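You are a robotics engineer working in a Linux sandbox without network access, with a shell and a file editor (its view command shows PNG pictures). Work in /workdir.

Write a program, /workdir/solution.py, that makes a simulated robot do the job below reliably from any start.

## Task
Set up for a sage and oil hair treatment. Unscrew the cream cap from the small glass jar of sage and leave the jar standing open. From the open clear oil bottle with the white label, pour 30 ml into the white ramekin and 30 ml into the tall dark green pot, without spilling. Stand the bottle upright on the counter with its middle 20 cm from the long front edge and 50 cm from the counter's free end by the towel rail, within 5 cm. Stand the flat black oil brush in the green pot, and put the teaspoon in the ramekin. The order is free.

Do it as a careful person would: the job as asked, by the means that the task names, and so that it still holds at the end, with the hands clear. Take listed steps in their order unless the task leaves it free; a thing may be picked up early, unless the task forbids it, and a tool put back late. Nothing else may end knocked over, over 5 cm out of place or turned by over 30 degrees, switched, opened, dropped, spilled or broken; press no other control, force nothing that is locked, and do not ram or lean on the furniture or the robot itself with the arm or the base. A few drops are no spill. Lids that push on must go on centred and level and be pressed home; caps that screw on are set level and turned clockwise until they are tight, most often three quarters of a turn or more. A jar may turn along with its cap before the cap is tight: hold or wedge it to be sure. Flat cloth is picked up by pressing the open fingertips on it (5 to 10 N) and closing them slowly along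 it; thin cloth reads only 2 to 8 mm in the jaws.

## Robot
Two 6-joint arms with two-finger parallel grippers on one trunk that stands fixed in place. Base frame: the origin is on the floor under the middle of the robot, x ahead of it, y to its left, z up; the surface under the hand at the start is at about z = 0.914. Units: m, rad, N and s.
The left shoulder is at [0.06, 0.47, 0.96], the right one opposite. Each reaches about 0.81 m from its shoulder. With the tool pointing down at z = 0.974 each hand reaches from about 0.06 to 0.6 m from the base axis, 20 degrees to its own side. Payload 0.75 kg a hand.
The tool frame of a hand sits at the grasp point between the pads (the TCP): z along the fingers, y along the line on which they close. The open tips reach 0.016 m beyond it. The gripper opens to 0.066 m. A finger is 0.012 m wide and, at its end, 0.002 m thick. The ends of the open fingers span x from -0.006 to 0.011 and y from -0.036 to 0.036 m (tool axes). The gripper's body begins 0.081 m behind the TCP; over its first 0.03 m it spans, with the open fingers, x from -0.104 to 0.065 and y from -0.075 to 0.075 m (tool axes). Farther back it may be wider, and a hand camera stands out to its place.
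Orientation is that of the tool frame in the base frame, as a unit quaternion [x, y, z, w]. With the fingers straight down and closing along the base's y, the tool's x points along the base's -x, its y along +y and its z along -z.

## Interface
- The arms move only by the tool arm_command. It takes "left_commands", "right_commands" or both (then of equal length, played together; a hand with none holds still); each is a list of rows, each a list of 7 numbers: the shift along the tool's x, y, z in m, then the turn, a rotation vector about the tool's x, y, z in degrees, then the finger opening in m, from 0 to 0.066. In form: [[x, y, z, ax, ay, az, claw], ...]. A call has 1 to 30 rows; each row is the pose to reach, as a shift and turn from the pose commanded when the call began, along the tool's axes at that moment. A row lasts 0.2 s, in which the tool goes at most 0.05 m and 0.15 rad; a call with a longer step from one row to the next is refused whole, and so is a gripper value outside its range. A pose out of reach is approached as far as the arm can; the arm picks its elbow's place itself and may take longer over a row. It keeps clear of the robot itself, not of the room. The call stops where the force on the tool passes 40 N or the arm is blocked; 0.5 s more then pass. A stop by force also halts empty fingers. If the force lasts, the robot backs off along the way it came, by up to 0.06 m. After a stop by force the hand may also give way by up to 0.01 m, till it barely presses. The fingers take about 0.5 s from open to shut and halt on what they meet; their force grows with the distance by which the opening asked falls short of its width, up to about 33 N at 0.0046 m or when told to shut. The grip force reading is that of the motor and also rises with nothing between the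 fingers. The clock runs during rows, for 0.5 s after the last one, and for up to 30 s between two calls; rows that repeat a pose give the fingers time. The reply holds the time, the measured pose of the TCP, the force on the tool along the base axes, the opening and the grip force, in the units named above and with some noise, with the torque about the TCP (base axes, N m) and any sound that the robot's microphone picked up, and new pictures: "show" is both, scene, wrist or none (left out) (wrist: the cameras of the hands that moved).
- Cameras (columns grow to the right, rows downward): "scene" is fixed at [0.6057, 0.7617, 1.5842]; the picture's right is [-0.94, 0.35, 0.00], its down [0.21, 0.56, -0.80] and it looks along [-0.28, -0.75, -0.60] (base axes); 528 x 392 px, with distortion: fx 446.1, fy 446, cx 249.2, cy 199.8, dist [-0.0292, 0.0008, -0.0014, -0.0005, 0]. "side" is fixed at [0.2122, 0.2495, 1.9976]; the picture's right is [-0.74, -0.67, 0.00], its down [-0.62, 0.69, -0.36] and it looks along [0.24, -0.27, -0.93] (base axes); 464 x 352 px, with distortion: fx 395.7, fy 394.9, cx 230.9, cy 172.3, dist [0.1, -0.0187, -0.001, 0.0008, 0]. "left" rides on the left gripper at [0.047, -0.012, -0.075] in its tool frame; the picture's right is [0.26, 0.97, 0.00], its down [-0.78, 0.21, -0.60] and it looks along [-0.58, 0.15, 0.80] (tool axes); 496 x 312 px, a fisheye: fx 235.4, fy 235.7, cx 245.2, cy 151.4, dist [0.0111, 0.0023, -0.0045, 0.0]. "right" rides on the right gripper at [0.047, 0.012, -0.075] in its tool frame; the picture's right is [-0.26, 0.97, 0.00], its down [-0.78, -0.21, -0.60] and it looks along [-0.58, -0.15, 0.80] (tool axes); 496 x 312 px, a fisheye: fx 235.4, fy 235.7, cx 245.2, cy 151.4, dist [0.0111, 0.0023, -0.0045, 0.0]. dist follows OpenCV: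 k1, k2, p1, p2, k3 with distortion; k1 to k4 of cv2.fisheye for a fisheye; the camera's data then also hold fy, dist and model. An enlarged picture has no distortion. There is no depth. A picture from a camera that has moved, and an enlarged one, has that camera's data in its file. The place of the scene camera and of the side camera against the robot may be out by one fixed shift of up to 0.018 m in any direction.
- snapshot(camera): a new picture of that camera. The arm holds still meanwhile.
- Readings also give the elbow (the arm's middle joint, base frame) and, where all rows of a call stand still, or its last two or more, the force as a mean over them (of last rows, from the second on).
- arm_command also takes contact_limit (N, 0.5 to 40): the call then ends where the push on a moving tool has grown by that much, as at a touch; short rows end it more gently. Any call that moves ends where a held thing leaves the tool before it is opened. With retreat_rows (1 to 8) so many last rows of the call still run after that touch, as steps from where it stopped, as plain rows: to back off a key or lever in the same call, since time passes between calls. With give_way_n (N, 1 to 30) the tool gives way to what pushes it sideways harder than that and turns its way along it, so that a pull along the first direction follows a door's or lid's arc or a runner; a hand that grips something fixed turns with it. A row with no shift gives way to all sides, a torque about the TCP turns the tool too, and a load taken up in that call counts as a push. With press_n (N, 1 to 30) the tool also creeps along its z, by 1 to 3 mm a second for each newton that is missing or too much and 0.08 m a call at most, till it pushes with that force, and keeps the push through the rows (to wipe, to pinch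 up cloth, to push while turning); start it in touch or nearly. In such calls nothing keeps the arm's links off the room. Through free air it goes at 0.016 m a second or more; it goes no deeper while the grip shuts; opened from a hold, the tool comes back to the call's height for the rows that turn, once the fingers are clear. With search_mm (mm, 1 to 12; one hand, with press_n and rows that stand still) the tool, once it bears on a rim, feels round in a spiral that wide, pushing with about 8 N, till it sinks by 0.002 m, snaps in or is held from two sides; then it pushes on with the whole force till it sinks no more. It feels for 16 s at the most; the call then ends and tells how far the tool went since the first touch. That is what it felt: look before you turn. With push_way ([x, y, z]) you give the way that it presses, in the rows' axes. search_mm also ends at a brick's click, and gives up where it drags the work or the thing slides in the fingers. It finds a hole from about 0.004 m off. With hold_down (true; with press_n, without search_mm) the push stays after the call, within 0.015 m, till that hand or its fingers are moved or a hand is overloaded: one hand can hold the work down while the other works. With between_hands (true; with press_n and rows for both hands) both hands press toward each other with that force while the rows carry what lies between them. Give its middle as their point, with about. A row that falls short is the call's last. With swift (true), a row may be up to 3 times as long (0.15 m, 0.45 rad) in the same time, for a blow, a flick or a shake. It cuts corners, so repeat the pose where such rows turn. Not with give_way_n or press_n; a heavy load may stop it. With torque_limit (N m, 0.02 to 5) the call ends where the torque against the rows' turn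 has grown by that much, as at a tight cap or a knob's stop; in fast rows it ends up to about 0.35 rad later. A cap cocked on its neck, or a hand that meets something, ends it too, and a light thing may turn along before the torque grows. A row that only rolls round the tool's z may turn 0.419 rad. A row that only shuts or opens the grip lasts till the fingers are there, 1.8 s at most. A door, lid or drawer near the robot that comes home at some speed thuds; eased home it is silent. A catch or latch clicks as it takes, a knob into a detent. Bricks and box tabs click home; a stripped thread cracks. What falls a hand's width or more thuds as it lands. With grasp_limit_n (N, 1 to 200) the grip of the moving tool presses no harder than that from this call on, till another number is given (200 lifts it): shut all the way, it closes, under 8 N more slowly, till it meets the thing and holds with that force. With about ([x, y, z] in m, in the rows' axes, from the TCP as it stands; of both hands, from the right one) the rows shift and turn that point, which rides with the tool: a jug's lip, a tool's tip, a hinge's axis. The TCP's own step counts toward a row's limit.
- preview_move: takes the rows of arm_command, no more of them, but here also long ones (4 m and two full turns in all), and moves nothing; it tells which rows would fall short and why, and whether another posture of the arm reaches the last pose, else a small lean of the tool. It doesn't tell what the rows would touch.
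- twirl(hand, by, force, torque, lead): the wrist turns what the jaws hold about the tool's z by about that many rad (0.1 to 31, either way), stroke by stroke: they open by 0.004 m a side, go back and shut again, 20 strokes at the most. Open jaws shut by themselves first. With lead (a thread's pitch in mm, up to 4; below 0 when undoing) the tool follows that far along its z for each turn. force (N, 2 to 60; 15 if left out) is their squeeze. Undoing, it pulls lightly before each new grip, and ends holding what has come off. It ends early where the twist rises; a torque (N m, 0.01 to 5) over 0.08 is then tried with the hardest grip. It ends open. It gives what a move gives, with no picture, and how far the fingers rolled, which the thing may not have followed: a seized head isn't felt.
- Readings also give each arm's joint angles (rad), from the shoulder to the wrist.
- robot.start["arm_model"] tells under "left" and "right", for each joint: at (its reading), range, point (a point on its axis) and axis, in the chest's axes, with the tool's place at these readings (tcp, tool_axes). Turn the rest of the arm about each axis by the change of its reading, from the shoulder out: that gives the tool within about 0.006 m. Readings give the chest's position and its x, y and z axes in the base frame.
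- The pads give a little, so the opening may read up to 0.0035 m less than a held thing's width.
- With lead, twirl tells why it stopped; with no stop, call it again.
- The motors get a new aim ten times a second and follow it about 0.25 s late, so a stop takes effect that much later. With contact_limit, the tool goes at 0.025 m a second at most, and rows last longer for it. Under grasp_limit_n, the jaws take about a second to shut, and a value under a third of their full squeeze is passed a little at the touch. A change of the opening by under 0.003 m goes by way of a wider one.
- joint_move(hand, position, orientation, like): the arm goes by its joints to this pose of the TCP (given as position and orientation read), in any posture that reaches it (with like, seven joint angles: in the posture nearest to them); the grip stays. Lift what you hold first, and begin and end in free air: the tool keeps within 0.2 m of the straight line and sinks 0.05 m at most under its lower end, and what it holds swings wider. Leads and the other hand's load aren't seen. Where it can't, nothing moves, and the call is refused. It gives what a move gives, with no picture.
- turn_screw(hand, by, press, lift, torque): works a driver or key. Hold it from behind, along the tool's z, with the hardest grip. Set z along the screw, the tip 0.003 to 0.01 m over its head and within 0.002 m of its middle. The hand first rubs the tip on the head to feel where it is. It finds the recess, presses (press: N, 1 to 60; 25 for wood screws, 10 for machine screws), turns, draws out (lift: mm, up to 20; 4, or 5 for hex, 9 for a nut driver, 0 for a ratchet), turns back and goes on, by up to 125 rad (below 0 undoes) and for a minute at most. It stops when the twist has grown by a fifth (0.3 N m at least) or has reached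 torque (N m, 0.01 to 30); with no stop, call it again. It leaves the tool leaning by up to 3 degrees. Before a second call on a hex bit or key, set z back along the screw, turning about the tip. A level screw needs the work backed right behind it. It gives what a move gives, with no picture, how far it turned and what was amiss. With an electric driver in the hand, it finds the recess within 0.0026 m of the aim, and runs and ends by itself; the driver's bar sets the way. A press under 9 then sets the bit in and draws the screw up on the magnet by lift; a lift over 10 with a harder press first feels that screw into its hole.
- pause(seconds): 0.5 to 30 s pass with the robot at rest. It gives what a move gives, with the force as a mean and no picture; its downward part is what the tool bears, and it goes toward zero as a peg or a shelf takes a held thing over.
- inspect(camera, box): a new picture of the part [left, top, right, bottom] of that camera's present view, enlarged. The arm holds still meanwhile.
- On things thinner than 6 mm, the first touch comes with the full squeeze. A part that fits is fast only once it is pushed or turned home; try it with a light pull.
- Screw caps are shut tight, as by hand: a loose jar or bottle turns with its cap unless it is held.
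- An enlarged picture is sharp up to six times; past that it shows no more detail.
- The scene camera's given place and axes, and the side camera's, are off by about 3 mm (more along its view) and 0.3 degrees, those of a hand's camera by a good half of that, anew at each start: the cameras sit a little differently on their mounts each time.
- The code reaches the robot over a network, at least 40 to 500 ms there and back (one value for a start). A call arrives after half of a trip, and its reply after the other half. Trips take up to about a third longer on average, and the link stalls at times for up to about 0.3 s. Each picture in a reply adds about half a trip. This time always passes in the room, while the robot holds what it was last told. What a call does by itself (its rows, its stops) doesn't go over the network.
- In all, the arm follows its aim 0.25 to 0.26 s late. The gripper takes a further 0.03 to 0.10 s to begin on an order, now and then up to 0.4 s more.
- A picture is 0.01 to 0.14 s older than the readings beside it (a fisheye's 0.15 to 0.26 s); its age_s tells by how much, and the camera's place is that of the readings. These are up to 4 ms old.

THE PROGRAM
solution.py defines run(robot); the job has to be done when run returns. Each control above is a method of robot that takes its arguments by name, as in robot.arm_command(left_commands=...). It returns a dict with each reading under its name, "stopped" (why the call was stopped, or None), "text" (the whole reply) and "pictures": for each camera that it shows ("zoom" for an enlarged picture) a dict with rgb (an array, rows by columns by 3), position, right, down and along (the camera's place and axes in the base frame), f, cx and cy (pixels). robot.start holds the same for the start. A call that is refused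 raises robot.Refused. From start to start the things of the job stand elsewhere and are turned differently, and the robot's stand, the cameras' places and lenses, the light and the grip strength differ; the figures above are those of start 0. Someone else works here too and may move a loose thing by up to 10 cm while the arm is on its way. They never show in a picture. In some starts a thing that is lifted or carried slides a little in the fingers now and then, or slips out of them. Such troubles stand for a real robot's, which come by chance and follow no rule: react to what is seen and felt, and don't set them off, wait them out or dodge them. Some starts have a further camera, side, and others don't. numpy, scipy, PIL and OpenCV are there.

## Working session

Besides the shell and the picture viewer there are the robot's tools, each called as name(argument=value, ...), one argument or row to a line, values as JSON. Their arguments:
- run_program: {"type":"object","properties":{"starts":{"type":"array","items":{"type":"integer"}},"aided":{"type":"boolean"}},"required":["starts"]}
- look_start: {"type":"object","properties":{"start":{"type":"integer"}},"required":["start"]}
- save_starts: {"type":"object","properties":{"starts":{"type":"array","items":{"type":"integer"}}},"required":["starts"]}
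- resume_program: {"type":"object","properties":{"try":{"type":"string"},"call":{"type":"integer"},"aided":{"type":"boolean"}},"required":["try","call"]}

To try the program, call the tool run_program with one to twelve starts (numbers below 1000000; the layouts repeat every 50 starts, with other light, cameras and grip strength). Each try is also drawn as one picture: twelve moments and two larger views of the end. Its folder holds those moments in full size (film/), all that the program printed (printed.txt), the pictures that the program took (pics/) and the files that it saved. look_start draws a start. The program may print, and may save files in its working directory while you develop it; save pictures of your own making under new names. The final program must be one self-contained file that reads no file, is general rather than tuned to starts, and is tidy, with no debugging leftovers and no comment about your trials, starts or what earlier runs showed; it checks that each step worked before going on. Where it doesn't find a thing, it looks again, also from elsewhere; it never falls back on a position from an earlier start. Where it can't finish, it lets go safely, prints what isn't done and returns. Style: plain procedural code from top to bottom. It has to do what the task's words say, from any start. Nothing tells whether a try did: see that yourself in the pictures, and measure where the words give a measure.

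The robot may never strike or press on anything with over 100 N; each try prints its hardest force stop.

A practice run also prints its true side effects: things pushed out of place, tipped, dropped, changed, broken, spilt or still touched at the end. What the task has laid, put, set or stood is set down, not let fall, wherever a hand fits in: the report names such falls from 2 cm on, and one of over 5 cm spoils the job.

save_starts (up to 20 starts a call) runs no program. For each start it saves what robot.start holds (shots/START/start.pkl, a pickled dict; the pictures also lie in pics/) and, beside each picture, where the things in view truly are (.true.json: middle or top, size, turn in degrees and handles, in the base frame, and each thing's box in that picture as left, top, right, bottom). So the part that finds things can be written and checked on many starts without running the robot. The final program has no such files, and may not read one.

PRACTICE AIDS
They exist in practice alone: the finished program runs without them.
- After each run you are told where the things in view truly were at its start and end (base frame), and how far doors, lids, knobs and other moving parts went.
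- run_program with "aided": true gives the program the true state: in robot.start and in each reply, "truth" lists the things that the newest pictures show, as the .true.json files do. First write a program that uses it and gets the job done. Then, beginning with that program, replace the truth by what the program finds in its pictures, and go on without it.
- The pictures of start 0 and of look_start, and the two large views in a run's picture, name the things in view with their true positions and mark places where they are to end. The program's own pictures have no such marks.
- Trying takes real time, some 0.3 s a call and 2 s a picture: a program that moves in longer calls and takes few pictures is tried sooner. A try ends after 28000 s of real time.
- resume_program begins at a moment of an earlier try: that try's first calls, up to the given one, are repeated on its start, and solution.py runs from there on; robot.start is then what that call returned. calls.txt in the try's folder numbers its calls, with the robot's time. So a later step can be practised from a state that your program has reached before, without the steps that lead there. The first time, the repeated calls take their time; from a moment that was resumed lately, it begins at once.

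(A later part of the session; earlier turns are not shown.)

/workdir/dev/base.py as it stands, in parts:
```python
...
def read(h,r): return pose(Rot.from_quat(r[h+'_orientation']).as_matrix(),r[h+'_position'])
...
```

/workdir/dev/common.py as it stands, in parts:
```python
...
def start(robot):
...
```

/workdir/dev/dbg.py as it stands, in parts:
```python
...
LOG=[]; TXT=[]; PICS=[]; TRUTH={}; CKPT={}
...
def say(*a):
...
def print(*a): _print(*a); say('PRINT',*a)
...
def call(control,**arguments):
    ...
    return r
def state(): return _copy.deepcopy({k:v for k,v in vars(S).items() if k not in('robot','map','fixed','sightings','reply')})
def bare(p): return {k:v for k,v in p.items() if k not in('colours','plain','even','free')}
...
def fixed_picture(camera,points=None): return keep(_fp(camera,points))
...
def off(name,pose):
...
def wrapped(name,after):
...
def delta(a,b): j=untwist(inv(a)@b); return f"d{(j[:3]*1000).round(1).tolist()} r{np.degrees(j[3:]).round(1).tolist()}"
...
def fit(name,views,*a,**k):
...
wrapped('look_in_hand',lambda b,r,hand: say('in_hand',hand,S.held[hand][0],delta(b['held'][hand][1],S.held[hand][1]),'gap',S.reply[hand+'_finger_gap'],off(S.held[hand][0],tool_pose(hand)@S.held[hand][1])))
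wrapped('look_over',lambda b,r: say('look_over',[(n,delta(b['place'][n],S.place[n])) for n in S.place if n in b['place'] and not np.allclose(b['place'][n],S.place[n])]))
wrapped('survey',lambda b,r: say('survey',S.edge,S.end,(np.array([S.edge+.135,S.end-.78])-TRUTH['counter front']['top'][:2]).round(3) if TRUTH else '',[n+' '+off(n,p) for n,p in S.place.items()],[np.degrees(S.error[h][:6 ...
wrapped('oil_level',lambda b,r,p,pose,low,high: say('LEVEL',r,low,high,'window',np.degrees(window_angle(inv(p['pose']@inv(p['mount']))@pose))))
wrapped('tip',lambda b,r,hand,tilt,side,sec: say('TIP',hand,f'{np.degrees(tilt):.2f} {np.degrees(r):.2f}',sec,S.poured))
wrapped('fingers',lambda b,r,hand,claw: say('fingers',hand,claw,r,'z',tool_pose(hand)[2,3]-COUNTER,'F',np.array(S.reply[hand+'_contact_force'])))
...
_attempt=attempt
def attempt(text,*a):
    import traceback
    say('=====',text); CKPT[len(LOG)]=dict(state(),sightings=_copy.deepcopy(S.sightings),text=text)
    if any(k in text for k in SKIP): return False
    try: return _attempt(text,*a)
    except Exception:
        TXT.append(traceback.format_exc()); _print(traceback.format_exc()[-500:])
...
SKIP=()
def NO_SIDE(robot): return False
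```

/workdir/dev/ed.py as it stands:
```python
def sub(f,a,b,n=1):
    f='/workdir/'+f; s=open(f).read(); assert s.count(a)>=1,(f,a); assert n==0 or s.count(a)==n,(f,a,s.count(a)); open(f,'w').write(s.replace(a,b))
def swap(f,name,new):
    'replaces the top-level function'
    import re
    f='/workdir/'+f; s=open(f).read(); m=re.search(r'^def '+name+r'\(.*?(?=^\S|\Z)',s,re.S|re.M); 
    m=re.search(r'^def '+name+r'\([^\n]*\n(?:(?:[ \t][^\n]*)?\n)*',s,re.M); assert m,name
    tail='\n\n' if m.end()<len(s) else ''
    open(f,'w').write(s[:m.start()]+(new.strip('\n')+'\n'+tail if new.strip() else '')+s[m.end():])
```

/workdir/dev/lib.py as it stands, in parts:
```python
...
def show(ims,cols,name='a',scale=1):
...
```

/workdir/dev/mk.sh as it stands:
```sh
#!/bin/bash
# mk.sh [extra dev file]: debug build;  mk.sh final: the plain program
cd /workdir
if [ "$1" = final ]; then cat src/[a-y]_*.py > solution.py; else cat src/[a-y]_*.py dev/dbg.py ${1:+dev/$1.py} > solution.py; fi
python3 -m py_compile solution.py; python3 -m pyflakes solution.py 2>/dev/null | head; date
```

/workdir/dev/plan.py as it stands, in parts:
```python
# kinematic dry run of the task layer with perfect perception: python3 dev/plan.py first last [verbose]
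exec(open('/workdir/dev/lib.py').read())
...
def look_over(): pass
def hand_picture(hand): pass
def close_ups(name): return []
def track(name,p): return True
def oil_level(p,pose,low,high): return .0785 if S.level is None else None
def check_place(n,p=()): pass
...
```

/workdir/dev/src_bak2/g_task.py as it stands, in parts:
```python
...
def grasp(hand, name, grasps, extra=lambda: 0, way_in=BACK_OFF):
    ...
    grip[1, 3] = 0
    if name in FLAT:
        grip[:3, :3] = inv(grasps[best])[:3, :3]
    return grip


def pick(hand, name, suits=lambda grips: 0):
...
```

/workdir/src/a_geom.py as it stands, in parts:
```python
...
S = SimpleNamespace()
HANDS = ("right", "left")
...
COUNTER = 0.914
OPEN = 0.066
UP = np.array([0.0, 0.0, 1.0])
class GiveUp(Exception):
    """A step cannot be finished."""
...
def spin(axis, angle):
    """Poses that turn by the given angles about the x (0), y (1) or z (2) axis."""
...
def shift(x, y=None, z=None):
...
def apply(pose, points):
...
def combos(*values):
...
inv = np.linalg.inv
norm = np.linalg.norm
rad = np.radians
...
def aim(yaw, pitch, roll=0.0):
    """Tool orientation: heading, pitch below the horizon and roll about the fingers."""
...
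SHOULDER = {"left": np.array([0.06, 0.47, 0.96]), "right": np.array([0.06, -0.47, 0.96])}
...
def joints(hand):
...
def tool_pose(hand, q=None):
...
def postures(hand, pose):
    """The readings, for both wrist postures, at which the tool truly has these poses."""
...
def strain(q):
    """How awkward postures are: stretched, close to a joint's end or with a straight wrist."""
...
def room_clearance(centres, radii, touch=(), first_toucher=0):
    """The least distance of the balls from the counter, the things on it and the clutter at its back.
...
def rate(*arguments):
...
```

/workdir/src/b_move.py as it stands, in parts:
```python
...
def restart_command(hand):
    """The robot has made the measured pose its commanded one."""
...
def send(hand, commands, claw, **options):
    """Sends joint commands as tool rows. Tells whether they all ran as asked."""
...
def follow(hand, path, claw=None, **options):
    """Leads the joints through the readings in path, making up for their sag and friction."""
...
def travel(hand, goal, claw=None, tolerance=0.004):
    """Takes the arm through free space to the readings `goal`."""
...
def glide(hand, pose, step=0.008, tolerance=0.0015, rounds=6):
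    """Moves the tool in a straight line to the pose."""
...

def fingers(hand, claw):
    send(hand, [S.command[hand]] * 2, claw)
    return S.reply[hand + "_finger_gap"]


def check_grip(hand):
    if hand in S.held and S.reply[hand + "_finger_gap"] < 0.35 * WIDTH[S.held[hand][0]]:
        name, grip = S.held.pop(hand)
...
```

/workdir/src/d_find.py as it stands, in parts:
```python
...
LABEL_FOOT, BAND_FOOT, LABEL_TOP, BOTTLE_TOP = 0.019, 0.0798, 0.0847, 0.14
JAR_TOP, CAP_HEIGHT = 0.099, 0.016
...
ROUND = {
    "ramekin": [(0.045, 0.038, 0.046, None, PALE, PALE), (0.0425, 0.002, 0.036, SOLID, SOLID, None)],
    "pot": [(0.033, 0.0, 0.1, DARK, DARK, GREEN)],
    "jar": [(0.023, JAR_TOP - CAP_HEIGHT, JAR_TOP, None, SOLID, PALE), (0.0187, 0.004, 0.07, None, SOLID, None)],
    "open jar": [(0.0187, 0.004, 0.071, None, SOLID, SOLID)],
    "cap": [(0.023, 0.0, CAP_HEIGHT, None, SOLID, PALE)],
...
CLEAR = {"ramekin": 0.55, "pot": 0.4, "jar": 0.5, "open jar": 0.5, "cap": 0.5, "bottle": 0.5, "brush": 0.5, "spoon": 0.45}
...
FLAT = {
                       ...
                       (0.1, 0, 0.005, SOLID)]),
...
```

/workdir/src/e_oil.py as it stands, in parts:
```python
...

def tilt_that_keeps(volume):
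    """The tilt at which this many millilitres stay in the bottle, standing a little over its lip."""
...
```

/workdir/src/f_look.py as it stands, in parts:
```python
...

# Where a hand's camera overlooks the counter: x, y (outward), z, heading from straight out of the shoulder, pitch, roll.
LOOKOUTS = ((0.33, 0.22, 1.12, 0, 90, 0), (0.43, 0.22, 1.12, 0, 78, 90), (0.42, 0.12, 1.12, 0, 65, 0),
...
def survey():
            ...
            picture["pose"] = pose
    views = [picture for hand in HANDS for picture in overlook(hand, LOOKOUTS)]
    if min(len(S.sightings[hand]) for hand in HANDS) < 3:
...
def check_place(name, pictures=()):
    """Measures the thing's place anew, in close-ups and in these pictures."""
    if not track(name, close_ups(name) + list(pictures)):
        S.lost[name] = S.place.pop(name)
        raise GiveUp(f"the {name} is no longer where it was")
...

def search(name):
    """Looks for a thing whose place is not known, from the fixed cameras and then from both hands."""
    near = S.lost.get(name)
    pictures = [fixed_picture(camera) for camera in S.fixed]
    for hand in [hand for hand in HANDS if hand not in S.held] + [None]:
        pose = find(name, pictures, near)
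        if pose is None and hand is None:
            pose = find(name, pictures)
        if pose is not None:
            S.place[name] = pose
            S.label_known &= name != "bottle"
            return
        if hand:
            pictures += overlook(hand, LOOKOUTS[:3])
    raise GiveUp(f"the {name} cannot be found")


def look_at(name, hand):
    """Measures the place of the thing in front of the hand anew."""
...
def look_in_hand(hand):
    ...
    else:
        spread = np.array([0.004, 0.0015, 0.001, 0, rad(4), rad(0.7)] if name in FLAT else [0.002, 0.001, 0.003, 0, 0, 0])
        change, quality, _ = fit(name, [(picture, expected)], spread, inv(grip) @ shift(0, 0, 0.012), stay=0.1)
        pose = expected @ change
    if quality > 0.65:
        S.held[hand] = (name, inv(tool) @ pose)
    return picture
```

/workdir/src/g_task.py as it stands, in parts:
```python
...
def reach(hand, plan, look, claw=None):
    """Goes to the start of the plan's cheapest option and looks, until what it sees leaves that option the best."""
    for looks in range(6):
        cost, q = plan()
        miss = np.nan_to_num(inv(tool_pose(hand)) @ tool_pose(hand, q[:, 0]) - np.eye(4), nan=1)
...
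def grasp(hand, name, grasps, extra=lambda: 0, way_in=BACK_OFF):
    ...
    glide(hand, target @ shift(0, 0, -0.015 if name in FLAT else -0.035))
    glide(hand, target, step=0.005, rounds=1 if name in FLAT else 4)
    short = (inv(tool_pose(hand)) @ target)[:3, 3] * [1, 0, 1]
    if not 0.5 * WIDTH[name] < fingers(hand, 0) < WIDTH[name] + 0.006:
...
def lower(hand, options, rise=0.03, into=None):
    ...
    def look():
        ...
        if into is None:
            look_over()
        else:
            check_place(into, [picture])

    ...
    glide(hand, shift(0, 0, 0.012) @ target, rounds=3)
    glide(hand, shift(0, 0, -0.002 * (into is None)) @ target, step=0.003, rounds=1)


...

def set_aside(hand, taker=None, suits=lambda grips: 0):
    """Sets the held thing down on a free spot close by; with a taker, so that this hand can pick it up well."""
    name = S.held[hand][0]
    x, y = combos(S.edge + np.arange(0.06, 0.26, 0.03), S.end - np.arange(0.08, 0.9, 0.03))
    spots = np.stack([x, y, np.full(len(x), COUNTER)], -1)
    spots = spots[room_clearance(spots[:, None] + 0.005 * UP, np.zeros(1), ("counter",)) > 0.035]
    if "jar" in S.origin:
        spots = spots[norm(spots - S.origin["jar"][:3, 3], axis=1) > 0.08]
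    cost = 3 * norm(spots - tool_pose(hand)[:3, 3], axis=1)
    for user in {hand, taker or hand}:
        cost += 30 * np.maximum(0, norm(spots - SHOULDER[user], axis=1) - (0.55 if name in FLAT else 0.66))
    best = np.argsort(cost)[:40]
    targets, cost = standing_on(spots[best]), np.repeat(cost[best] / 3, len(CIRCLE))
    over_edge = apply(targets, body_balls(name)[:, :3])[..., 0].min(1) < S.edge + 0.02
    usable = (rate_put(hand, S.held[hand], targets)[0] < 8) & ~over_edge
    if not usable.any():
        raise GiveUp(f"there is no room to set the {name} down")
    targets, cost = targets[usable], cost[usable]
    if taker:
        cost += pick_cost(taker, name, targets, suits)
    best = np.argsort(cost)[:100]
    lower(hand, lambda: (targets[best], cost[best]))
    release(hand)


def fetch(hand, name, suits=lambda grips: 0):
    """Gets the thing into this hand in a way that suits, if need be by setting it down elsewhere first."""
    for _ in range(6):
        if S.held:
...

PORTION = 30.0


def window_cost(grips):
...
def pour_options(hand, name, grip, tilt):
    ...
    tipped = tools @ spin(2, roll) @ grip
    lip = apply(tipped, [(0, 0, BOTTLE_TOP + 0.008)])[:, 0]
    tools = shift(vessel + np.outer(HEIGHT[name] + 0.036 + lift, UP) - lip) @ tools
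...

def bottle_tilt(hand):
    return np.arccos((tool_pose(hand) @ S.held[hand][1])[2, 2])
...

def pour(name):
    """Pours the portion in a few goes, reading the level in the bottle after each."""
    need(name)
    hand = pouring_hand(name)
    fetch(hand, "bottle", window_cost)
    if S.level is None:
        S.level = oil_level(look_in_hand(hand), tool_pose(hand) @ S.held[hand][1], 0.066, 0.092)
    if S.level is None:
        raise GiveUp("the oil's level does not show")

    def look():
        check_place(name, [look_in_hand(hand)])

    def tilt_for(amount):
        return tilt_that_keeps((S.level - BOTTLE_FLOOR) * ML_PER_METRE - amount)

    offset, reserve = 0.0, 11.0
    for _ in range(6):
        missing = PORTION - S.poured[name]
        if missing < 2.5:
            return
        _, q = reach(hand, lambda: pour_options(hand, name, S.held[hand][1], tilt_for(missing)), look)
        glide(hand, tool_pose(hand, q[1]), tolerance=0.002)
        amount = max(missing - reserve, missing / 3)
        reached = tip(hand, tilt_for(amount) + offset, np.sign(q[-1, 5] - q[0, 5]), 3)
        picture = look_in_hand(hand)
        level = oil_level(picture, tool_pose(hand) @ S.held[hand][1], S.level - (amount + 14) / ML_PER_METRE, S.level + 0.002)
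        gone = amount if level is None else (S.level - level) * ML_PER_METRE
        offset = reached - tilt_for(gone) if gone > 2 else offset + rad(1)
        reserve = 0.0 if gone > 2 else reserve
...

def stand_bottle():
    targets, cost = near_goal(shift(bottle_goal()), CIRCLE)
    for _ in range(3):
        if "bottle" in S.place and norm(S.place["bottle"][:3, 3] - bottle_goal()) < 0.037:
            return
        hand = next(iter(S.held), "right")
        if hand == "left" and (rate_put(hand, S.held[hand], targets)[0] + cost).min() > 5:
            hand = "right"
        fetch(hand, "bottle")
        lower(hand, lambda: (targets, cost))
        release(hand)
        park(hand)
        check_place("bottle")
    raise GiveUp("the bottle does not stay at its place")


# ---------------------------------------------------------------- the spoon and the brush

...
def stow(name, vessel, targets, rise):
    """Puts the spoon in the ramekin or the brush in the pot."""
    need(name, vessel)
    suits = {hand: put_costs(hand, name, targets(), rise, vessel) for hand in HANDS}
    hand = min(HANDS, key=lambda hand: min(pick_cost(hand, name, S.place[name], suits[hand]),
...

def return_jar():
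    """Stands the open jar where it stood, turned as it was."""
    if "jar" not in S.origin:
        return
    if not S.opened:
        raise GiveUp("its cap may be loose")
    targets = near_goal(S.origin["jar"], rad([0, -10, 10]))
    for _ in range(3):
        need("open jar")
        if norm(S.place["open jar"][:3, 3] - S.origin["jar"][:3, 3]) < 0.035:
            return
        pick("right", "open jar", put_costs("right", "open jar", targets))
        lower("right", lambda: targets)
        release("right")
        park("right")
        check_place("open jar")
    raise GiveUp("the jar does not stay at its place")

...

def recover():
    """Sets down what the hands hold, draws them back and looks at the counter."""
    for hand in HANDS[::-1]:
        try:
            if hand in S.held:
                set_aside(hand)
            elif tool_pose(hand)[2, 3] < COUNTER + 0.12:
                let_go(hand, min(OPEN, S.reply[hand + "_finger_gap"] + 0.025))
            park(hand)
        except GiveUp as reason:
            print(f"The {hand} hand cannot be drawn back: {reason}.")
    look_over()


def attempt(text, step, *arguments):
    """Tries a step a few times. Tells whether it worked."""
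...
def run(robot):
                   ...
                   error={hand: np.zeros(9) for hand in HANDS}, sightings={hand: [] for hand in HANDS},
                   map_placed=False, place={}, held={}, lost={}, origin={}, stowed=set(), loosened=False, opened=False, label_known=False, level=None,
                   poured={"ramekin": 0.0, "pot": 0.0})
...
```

```bash
cd /workdir && cp -r src dev/src_bak3 && cat > /tmp/e.py <<'E'
exec(open('/workdir/dev/ed.py').read())
swap('src/e_oil.py','tilt_that_keeps','''
def oil_in_bottle(hand, picture, least, most):
    """The millilitres, from least to most, in the held bottle. None if the level does not show."""
    low, high = BOTTLE_FLOOR + np.array([least, most]) / ML_PER_METRE
    level = oil_level(picture, tool_pose(hand) @ S.held[hand][1], low, high)
    return level and (level - BOTTLE_FLOOR) * ML_PER_METRE


def outflow(tilt, seconds):
    """The millilitres that run out in this time. The flow goes with the square of what stands above the lip."""
    z = np.arange(BOTTLE_FLOOR, BOTTLE_TOP, 0.0005)
    radius, tilt = np.interp(z, *BOTTLE_INSIDE.T), np.asarray(tilt)[..., None]
    fill = np.clip((((BOTTLE_TOP - z) * np.cos(tilt) + 0.0017) / np.sin(tilt) - LIP_RADIUS) / radius, -1, 1)
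    kept = 1e6 * 0.0005 * (radius ** 2 * (np.arcsin(fill) + fill * np.sqrt(1 - fill ** 2) + np.pi / 2)).sum(-1)
    excess = np.maximum(S.oil - kept, 0)
    return excess - excess / (1 + 0.0174 * (seconds + 1.25) * excess)


def tilt_for(amount):
    """The tilt, as the arm reads it, at which this many millilitres run out in the usual time."""
    tilts = rad(np.arange(60, 115, 0.1))
    return np.interp(amount, outflow(tilts, 2.0), tilts) - S.tilt_error
''')
swap('src/b_move.py','roll_to','''
def approach(hand, pose, way=UP, slack=0.0):
    """Moves straight to the pose. Where the hand is held back along `way`, it takes the pressure off again."""
    glide(hand, pose, step=0.004, rounds=0)
    short = way @ (tool_pose(hand) - pose)[:3, 3]
    if short > slack:
        glide(hand, shift(short * way) @ tool_pose(hand), rounds=0)


def roll_to(hand, angle, speed=35):
    """Turns the last joint alone to this reading, at so many degrees a second."""
    for _ in range(3):
        here = joints(hand)
        steps = np.linspace(0, angle - here[5], int(abs(angle - here[5]) / rad(speed) / 0.2) + 2)[1:]
        done = follow(hand, list(here + np.outer(steps, np.eye(6)[5])))
        check_grip(hand)
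        if done:
            return
''')
swap('src/b_move.py','fingers','''
def fingers(hand, claw):
    for _ in range(3):
        if send(hand, [S.command[hand]] * 2, claw):
            break
    return S.reply[hand + "_finger_gap"]
''')
swap('src/g_task.py','tip','''
def mouth_miss(hand, name, side):
    """How far from the vessel's middle a roll of the wrist would bring the oil down."""
    tool, grip = tool_pose(hand), S.held[hand][1]
    tipped = tool @ spin(2, roll_for(tool, grip, tilt_for(10), side)) @ grip
    return norm((apply(tipped, SPOUT)[0] - S.place[name][:3, 3])[:2])


def tip(hand, amount, side):
    """Rolls the bottle over until about this amount has run out, and back. Gives its tilt and the time it had it."""
    upright = joints(hand)[5] + roll_for(tool_pose(hand), S.held[hand][1], 0.0, 0)
    for short, speed in ((rad(9), 35), (0, 9)):
        roll_to(hand, joints(hand)[5] + roll_for(tool_pose(hand), S.held[hand][1], tilt_for(amount) - short, side), speed)
    tilt, times = np.arccos((tool_pose(hand) @ S.held[hand][1])[2, 2]), np.arange(0.5, 8, 0.1)
    seconds = times[np.abs(outflow(tilt + S.tilt_error, times) - amount).argmin()]
    call("pause", seconds=float(seconds))
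    roll_to(hand, upright)
    return tilt, seconds


def pour_some(hand, name, amount, side):
    """Pours about this amount, reads from the level how much it was and learns from that. Gives the hand's picture."""
    tilt, seconds = tip(hand, amount, side)
    errors = S.tilt_error + rad(np.linspace(-2, 2, 201))
    amounts = outflow(tilt + errors, seconds)
    picture = look_in_hand(hand)
    left = oil_in_bottle(hand, picture, S.oil - amounts[-1] - 2, S.oil - amounts[0] + 2)
    gone = amounts[100] if left is None else S.oil - left
    S.tilt_error = errors[np.argmin(((amounts - gone) / (0.5 + 0.08 * gone)) ** 2 + ((errors - errors[100]) / rad(0.4)) ** 2)]
    S.poured[name] += gone
    S.oil -= gone
    return picture
''')
swap('src/g_task.py','bottle_tilt','')
swap('src/g_task.py','pour','''
def pour(name):
    """Pours the portion in ever smaller goes."""
    def look():
        check_place(name, [look_in_hand(hand)])

    if S.poured[name] > PORTION - 1:
        return
    need(name)
    hand = pouring_hand(name)
    fetch(hand, "bottle", window_cost)
    side = None
    for _ in range(14):
        missing = PORTION - S.poured[name]
        if side is None or mouth_miss(hand, name, side) > ROUND[name][0][0] - 0.025:
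            tilt = tilt_for(missing) if S.oil else rad(86)
            _, q = reach(hand, lambda: pour_options(hand, name, S.held[hand][1], tilt), look)
            glide(hand, tool_pose(hand, q[1]), tolerance=0.002)
            side, picture = np.sign(q[-1, 5] - q[1, 5]), look_in_hand(hand)
            S.oil = oil_in_bottle(hand, picture, *((S.oil - 6, S.oil + 6) if S.oil else (95, 145))) or S.oil
            if not S.oil:
                raise GiveUp("the oil's level does not show")
        else:
            picture = pour_some(hand, name, missing if missing < 7 else 0.65 * missing, side)
            if S.poured[name] > PORTION - 1:
                return
        check_place(name, [picture])
    raise GiveUp("the oil does not run as it should")
''')
sub('src/g_task.py','PORTION = 30.0\n','PORTION = 30.0\nSPOUT = np.array([(0, 0, BOTTLE_TOP + 0.008)])\n')
sub('src/g_task.py','apply(tipped, [(0, 0, BOTTLE_TOP + 0.008)])[:, 0]','apply(tipped, SPOUT)[:, 0]')
sub('src/g_task.py','''    glide(hand, target, step=0.005, rounds=1 if name in FLAT else 4)
''','''    if name in FLAT:
        approach(hand, shift(0, 0, -0.002) @ target)
    else:
        approach(hand, target, -target[:3, 2], 0.004)
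''')
sub('src/g_task.py','''    glide(hand, shift(0, 0, -0.002 * (into is None)) @ target, step=0.003, rounds=1)
''','''    approach(hand, shift(0, 0, -0.002 * (into is None)) @ target)
''')
sub('src/f_look.py','''    else:
        spread = np.array([0.004, 0.0015, 0.001, 0, rad(4), rad(0.7)] if name in FLAT else [0.002, 0.001, 0.003, 0, 0, 0])
        change, quality, _ = fit(name, [(picture, expected)], spread, inv(grip) @ shift(0, 0, 0.012), stay=0.1)
        pose = expected @ change
''','''    elif name in FLAT:
        spread = np.array([0.004, 0.0015, 0.001, 0, rad(4), rad(0.7)])
        change, quality, _ = fit(name, [(picture, expected)], spread, inv(grip) @ shift(0, 0, 0.012), stay=0.1)
        pose = expected @ change
    else:
        return picture
''')
sub('src/g_task.py','label_known=False, level=None,','label_known=False, oil=None, tilt_error=0.0,')
sub('dev/dbg.py',"""wrapped('tip',lambda b,r,hand,tilt,side,sec: say('TIP',hand,f'{np.degrees(tilt):.2f} {np.degrees(r):.2f}',sec,S.poured))""",
"""wrapped('tip',lambda b,r,hand,amount,side: say('TIP',hand,amount,f'{np.degrees(tilt_for(amount)):.2f} {np.degrees(r[0]):.2f}',r[1]))
wrapped('pour_some',lambda b,r,hand,name,amount,side: say('POURED',name,f"want {amount:.1f} got {b['oil']-S.oil:.1f} sum {S.poured[name]:.1f} left {S.oil:.1f} e {np.degrees(S.tilt_error):.2f} miss {mouth_miss(hand,name,side)*1e3:.1f}"))""")
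E
python3 /tmp/e.py; grep -n "def roll_for" -A8 src/g_task.py
```

```text
197:def roll_for(tool, grip, tilt, side):
198-    """The roll of the wrist, to this side, that gives the bottle the tilt."""
199-    up, axis = tool[..., 2, :3], grip[:3, 2]
200-    along, across = up[..., :2] @ axis[:2], up[..., 1] * axis[0] - up[..., 0] * axis[1]
201-    swing = np.arccos(np.clip((np.cos(tilt) - up[..., 2] * axis[2]) / np.hypot(along, across), -1, 1))
202-    return np.arctan2(across, along) + side * swing
203-
204-
205-def pour_options(hand, name, grip, tilt):
```

```bash
cd /workdir && cat > /tmp/e.py <<'E'
exec(open('/workdir/dev/ed.py').read())
sub('src/g_task.py','> ROUND[name][0][0] - 0.025:','> 0.008:')
swap('src/f_look.py','close_ups','''
def close_ups(pose):
    """Enlarged pictures of the fixed cameras round this place."""
    corners = apply(shift(pose[:3, 3]), np.array(combos([-0.12, 0.12], [-0.12, 0.12], [0, 0.1])).T)
    return [picture for picture in (fixed_picture(camera, corners) for camera in S.fixed) if picture]


def look_down_on(pose):
    """A picture of this place from a free hand, in a list that is empty if no hand gets there."""
    turn, pitch, height = combos(rad([0, -30, 30]), rad([90, 75, 60, 45]), [0.19, 0.24])
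    options = []
    for hand in set(HANDS) - set(S.held):
        poses = shift(*pose[:2, 3], COUNTER) @ aim(heading(hand, pose[:3, 3]) + turn, pitch) @ shift(0, 0, -height / np.sin(pitch))
        cost, q = rate(hand, poses[:, None], OPEN)
        cost += height / np.sin(pitch) / 0.05
        options.append((cost.min(), hand, q[cost.argmin(), 0]))
    cost, hand, q = min(options, default=(np.inf, None, None))
    if np.isinf(cost):
        return []
    travel(hand, q, OPEN, tolerance=0.05)
    picture = hand_picture(hand)
    park(hand)
    return [picture]
''')
swap('src/f_look.py','search','''
def search(name):
    """Looks for a thing whose place is not known, spot by spot, from the fixed cameras and from the hands."""
    near = S.lost.get(name)
    spots = [shift(S.edge + 0.14, S.end - y, COUNTER) for y in (0.55, 0.35, 0.15, 0.75)]
    if near is not None:
        spots = [shift(*near[:2, 3], COUNTER)] + sorted(spots, key=lambda spot: norm(spot[:2, 3] - near[:2, 3]))
    pictures = [fixed_picture(camera) for camera in S.fixed]
    for spot in spots:
        for look in (close_ups, look_down_on):
            pictures += look(spot)
            pose = find(name, pictures, near if spot is spots[0] else None)
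            if pose is not None:
                S.place[name] = pose
                S.label_known &= name != "bottle"
                return
    raise GiveUp(f"the {name} cannot be found")
''')
sub('src/f_look.py','close_ups(name)','close_ups(S.place[name])',0)
swap('src/f_look.py','overlook','''
def overlook(hand):
    """Pictures of the counter from the hand's camera."""
    pictures, side = [], OUTWARD[hand]
    for x, y, z, yaw, pitch, roll in LOOKOUTS:
        point = np.array([x, side * y, z])
        options = postures(hand, shift(point) @ aim(heading(hand, point) + side * rad(yaw), rad(pitch), -side * rad(roll)))
        if np.isfinite(strain(options).min()):
            travel(hand, options[strain(options).argmin()], tolerance=0.05)
            pictures.append(hand_picture(hand))
    park(hand)
    return pictures
''')
sub('src/f_look.py','overlook(hand, LOOKOUTS)]','overlook(hand)]')
sub('src/g_task.py','    close_ups(name)\n','    close_ups(S.place[vessel])\n')
swap('src/g_task.py','set_aside','''
def set_aside(hand, taker=None, suits=lambda grips: 0):
    """Sets the held thing down on a free spot close by; with a taker, so that this hand can pick it up well."""
    name = S.held[hand][0]
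    x, y = combos(S.edge + np.arange(0.06, 0.26, 0.03), S.end - np.arange(0.08, 0.9, 0.03))
    spots = np.stack([x, y, np.full(len(x), COUNTER)], -1)
    spots = spots[room_clearance(spots[:, None] + 0.005 * UP, np.zeros(1), ("counter",)) > 0.035]
    if "jar" in S.origin:
        spots = spots[norm(spots - S.origin["jar"][:3, 3], axis=1) > 0.08]
    far = norm(spots - tool_pose(hand)[:3, 3], axis=1)
    for user in {hand, taker or hand}:
        far += 10 * np.maximum(0, norm(spots - SHOULDER[user], axis=1) - (0.55 if name in FLAT else 0.66))
    found, costs = np.zeros((0, 4, 4)), np.zeros(0)
    for batch in np.array_split(np.argsort(far), 5):
        targets, cost = standing_on(spots[batch]), np.repeat(far[batch], len(CIRCLE))
        putting = rate_put(hand, S.held[hand], targets)[0]
        usable = (putting < 8) & (apply(targets, body_balls(name)[:, :3])[..., 0].min(1) > S.edge + 0.02)
        if taker and usable.any():
            cost[usable] += pick_cost(taker, name, targets[usable], suits)
        found, costs = np.r_[found, targets[usable]], np.r_[costs, cost[usable]]
        if (cost + putting)[usable].min(initial=np.inf) < 3:
            break
    best = np.argsort(costs)[:150]
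    if not np.isfinite(costs).any():
        raise GiveUp(f"there is no room to set the {name} down")
    lower(hand, lambda: (found[best], costs[best]))
    release(hand)
''')
sub('dev/plan.py','def oil_level(p,pose,low,high): return .0785 if S.level is None else None','def oil_level(p,pose,low,high): return .0785 if S.oil is None else None')
E
python3 /tmp/e.py; grep -n "^def attempt" -A40 src/g_task.py
```

```text
463:def attempt(text, step, *arguments):
464-    """Tries a step a few times. Tells whether it worked."""
465-    for _ in range(3):
466-        try:
467-            step(*arguments)
468-            return True
469-        except (GiveUp, S.robot.Refused) as reason:
470-            print(f"While trying to {text}: {reason}.")
471-            recover()
472-    print(f"Not done: {text}.")
473-    return False
474-
475-
476-def run(robot):
477-    vars(S).update(robot=robot, reply=robot.start, command={}, pull={}, claw={hand: OPEN for hand in HANDS},
478-                   error={hand: np.zeros(9) for hand in HANDS}, sightings={hand: [] for hand in HANDS},
479-                   map_placed=False, place={}, held={}, lost={}, origin={}, stowed=set(), loosened=False, opened=False, label_known=False, oil=None, tilt_error=0.0,
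480-                   poured={"ramekin": 0.0, "pot": 0.0})
481-    for hand in HANDS:
482-        restart_command(hand)
483-        S.pull[hand] *= 0
484-    survey()
485-    vessels = sorted(S.poured, key=lambda name: S.place[name][1, 3] if name in S.place else 1)
486-    for name in vessels:
487-        attempt(f"pour 30 ml into the {name}", pour, name)
488-    attempt("stand the bottle at its place", stand_bottle)
489-    attempt("put the teaspoon in the ramekin", stow, "spoon", "ramekin", spoon_targets, 0.05)
490-    attempt("unscrew the jar's cap", open_jar)
491-    attempt("put the jar back", return_jar)
492-    attempt("stand the brush in the pot", stow, "brush", "pot", brush_targets, 0.105)
493-    recover()
```

```bash
cd /workdir && cat > /tmp/e.py <<'E'
exec(open('/workdir/dev/ed.py').read())
swap('src/g_task.py','recover','''
def recover():
    """Sets down what the hands hold and draws them back."""
    for hand in HANDS[::-1]:
        for _ in range(2):
            try:
                if hand in S.held:
                    set_aside(hand)
                elif tool_pose(hand)[2, 3] < COUNTER + 0.12:
                    let_go(hand, min(OPEN, S.reply[hand + "_finger_gap"] + 0.025))
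                park(hand)
                break
            except S.troubles as reason:
                print(f"The {hand} hand cannot be drawn back: {reason}.")
''')
swap('src/g_task.py','attempt','''
def attempt(text, step, *arguments, tries=3):
    """Tries a step a few times. Tells whether it worked."""
    for _ in range(tries):
        try:
            step(*arguments)
            return True
        except S.troubles as reason:
            print(f"While trying to {text}: {reason}.")
            recover()
    return False
''')
swap('src/g_task.py','run','''
def run(robot):
    vars(S).update(robot=robot, reply=robot.start, troubles=(GiveUp, robot.Refused, ValueError, LookupError),
                   command={}, pull={}, claw={hand: OPEN for hand in HANDS}, map_placed=False,
                   error={hand: np.zeros(9) for hand in HANDS}, sightings={hand: [] for hand in HANDS},
                   place={}, held={}, lost={}, origin={}, stowed=set(), loosened=False, opened=False,
                   label_known=False, oil=None, tilt_error=0.0, poured={"ramekin": 0.0, "pot": 0.0})
    for hand in HANDS:
        restart_command(hand)
        S.pull[hand] *= 0
    if not attempt("survey the counter", survey):
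        print("Not done: the whole job.")
        return
    for name in THINGS:
        attempt(f"find the {name}", need, name, tries=1)
    vessels = sorted(S.poured, key=lambda name: S.place[name][1, 3] if name in S.place else 1)
    steps = [(f"pour 30 ml into the {name}", pour, name) for name in vessels] + [
        ("stand the bottle at its place", stand_bottle),
        ("put the teaspoon in the ramekin", stow, "spoon", "ramekin", spoon_targets, 0.05),
        ("unscrew the jar's cap", open_jar),
        ("put the jar back", return_jar),
        ("stand the brush in the pot", stow, "brush", "pot", brush_targets, 0.105)]
    for step in steps:
        attempt(*step)
    # A step that is done only checks its result, so this round is the final look.
    undone = [step[0] for step in steps if not attempt(*step, tries=2)]
    recover()
    print("Not done: " + "; ".join(undone) + "." if undone else "All done.")
''')
swap('src/g_task.py','stand_bottle','''
def stand_bottle():
    targets, cost = near_goal(shift(bottle_goal()), CIRCLE)
    for _ in range(3):
        if "bottle" in S.place:
            check_place("bottle")
            if norm(S.place["bottle"][:3, 3] - bottle_goal()) < 0.037:
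                return
        hand = next(iter(S.held), "right")
        if hand == "left" and (rate_put(hand, S.held[hand], targets)[0] + cost).min() > 5:
            hand = "right"
        fetch(hand, "bottle")
        lower(hand, lambda: (targets, cost))
        release(hand)
        park(hand)
    raise GiveUp("the bottle does not stay at its place")
''')
swap('src/g_task.py','open_jar','''
def take_cap_off():
    """The right hand stands the jar at the front edge, the left holds it there and the right unscrews the cap."""
    def options():
        x, y = combos(S.edge + np.array([0.036, 0.046]), np.arange(-0.26, 0.12, 0.02))
        spots = np.stack([x, y, np.full(len(x), COUNTER)], -1)
        return standing_on(spots), np.repeat(rate_workplace(shift(spots)) - 60 * (x - x[0]), len(CIRCLE))

    need("jar")
    if not S.loosened and rate_workplace(S.place["jar"]) > 8:
        pick("right", "jar")
        lower("right", options)
        release("right")
    grasp("left", "jar", JAR_HOLDS)
    grasp("right", "jar", CAP_GRASPS, way_in=CAP_WAY_IN)
    S.loosened = True
    unscrew()
    S.opened = True
    S.held["right"] = ("cap", inv(CAP_GRASPS[0]) @ shift(0, 0, JAR_TOP - CAP_HEIGHT))
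    S.place["open jar"] = S.place.pop("jar")
    glide("right", shift(0, 0, 0.015) @ tool_pose("right"), step=0.004, rounds=0)
    let_go("left", OPEN)
    park("left")
    set_aside("right")
    park("right")


def open_jar():
    """Takes the cap off, unless it lies on the counter or the jar is seen without it."""
    if S.opened and "cap" not in S.place:
        need("open jar")
        if refit("jar", close_ups(S.place["open jar"]), S.place["open jar"])[1] > CLEAR["jar"] + 0.2:
            S.opened, S.place["jar"] = False, S.place.pop("open jar")
    if not S.opened:
        take_cap_off()
    if "cap" in S.place:
        check_place("cap")
''')
swap('src/g_task.py','return_jar','''
def return_jar():
    """Stands the open jar where it stood, turned as it was."""
    if not S.opened:
        raise GiveUp("its cap is still on")
    for _ in range(3):
        need("open jar")
        check_place("open jar")
        if "jar" not in S.origin or norm(S.place["open jar"][:3, 3] - S.origin["jar"][:3, 3]) < 0.035:
            return
        targets = near_goal(S.origin["jar"], rad([0, -10, 10]))
        pick("right", "open jar", put_costs("right", "open jar", targets))
        lower("right", lambda: targets)
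        release("right")
        park("right")
    raise GiveUp("the jar does not stay at its place")
''')
sub('src/g_task.py','''    need(name, vessel)
    suits =''','''    if name in S.stowed:
        close_ups(S.place[vessel])
        return
    need(name, vessel)
    suits =''')
sub('src/g_task.py','''    for looks in range(6):
        cost, q = plan()''','''    look_over()
    for looks in range(6):
        cost, q = plan()''')
sub('dev/dbg.py','''def attempt(text,*a):
    import traceback
    say('=====',text); CKPT[len(LOG)]=dict(state(),sightings=_copy.deepcopy(S.sightings),text=text)
    if any(k in text for k in SKIP): return False
    try: return _attempt(text,*a)
''','''def attempt(text,step,*a,**kw):
    import traceback
    if not text.startswith('find'): say('=====',text); CKPT[len(LOG)]=dict(state(),sightings=_copy.deepcopy(S.sightings),text=text)
    if any(k in text for k in SKIP): return False
    def logged(*a):
        try: step(*a)
        except GiveUp: raise
        except Exception: TXT.append(traceback.format_exc()); raise
    try: return _attempt(text,logged,*a,**kw)
''')
sub('dev/dbg.py',"('robot','map','fixed','sightings','reply')","('robot','map','fixed','sightings','reply','troubles')")
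sub('dev/dbg.py',"wrapped('look_over',lambda b,r: say('look_over',[(n,delta(b['place'][n],S.place[n])) for n in S.place if n in b['place'] and not np.allclose(b['place'][n],S.place[n])]))",
"wrapped('look_over',lambda b,r: [say('look_over MOVED',n,delta(b['place'][n],S.place[n]),off(n,S.place[n])) for n in S.place if n in b['place'] and not np.allclose(b['place'][n],S.place[n])])\nwrapped('search',lambda b,r,n: say('SEARCH',n,off(n,S.place[n])))")
sub('dev/dbg.py',"def NO_SIDE(robot): return False","def NO_SIDE(robot): return int(abs(robot.start['pictures']['scene']['position'][0])*1e4)%3==0")
sub('dev/dbg.py',"say('survey',S.edge","say('survey',list(S.fixed),S.edge")
E
python3 /tmp/e.py; bash dev/mk.sh; sed -i 's/^def close_ups(name): return \[\]/def close_ups(pose): return []/' dev/plan.py;  bash dev/pl.sh
```

```text
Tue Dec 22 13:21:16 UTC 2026
[[280.  304.5 377. ]
 [ 14.   18.   26. ]]
Lg_bottle   26 0.8 [(9.3, 23), (11.8, 31), (12.1, 16), (16.2, 48)]
Lg_brush    50 0.2 [(3.1, 41), (4.8, 32), (4.9, 26), (5.4, 16)]
Lg_jar      50 1.3 [(1.5, 35), (1.5, 39), (1.5, 48), (1.6, 11)]
Lg_spoon    16 2.3 [(2.7, 42), (2.8, 25), (3.7, 46), (4.8, 31)]
Lpour       34 1.2 [(1.9, 31), (1.9, 42), (1.9, 48), (2.0, 10)]
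Lset_aside  10 2.1 [(2.1, 28), (2.1, 46), (2.2, 48), (2.8, 32)]
Lstand_bot  16 3.1 [(3.3, 42), (3.9, 16), (4.2, 34), (4.5, 27)]
Lstow       66 0.0 [(2.1, 25), (2.2, 46), (2.5, 27), (2.5, 42)]
Rg_bottle   57 1.1 [(11.8, 26), (12.0, 7), (12.1, 11), (15.9, 33)]
Rg_jar      100 0.0 [(0.1, 35), (0.1, 39), (0.1, 47), (0.1, 48)]
Rg_spoon    34 1.7 [(3.7, 8), (5.9, 29), (7.3, 14), (7.3, 39)]
Rpour       66 1.6 [(2.5, 24), (2.6, 25), (3.1, 29), (6.7, 22)]
Rreturn_ja  50 0.0 [(0.0, 47), (0.0, 48), (0.0, 49), (0.1, 10)]
Rset_aside  73 0.2 [(3.4, 32), (3.6, 13), (4.2, 34), (13.1, 43)]
Rstand_bot  34 0.8 [(1.2, 11), (1.9, 24), (2.3, 36), (4.3, 33)]
Rstow       34 1.0 [(2.5, 14), (2.6, 29), (2.8, 49), (6.3, 39)]
Rtake_cap_  50 1.2 [(2.1, 11), (2.6, 5), (2.6, 31), (2.6, 32)]
```

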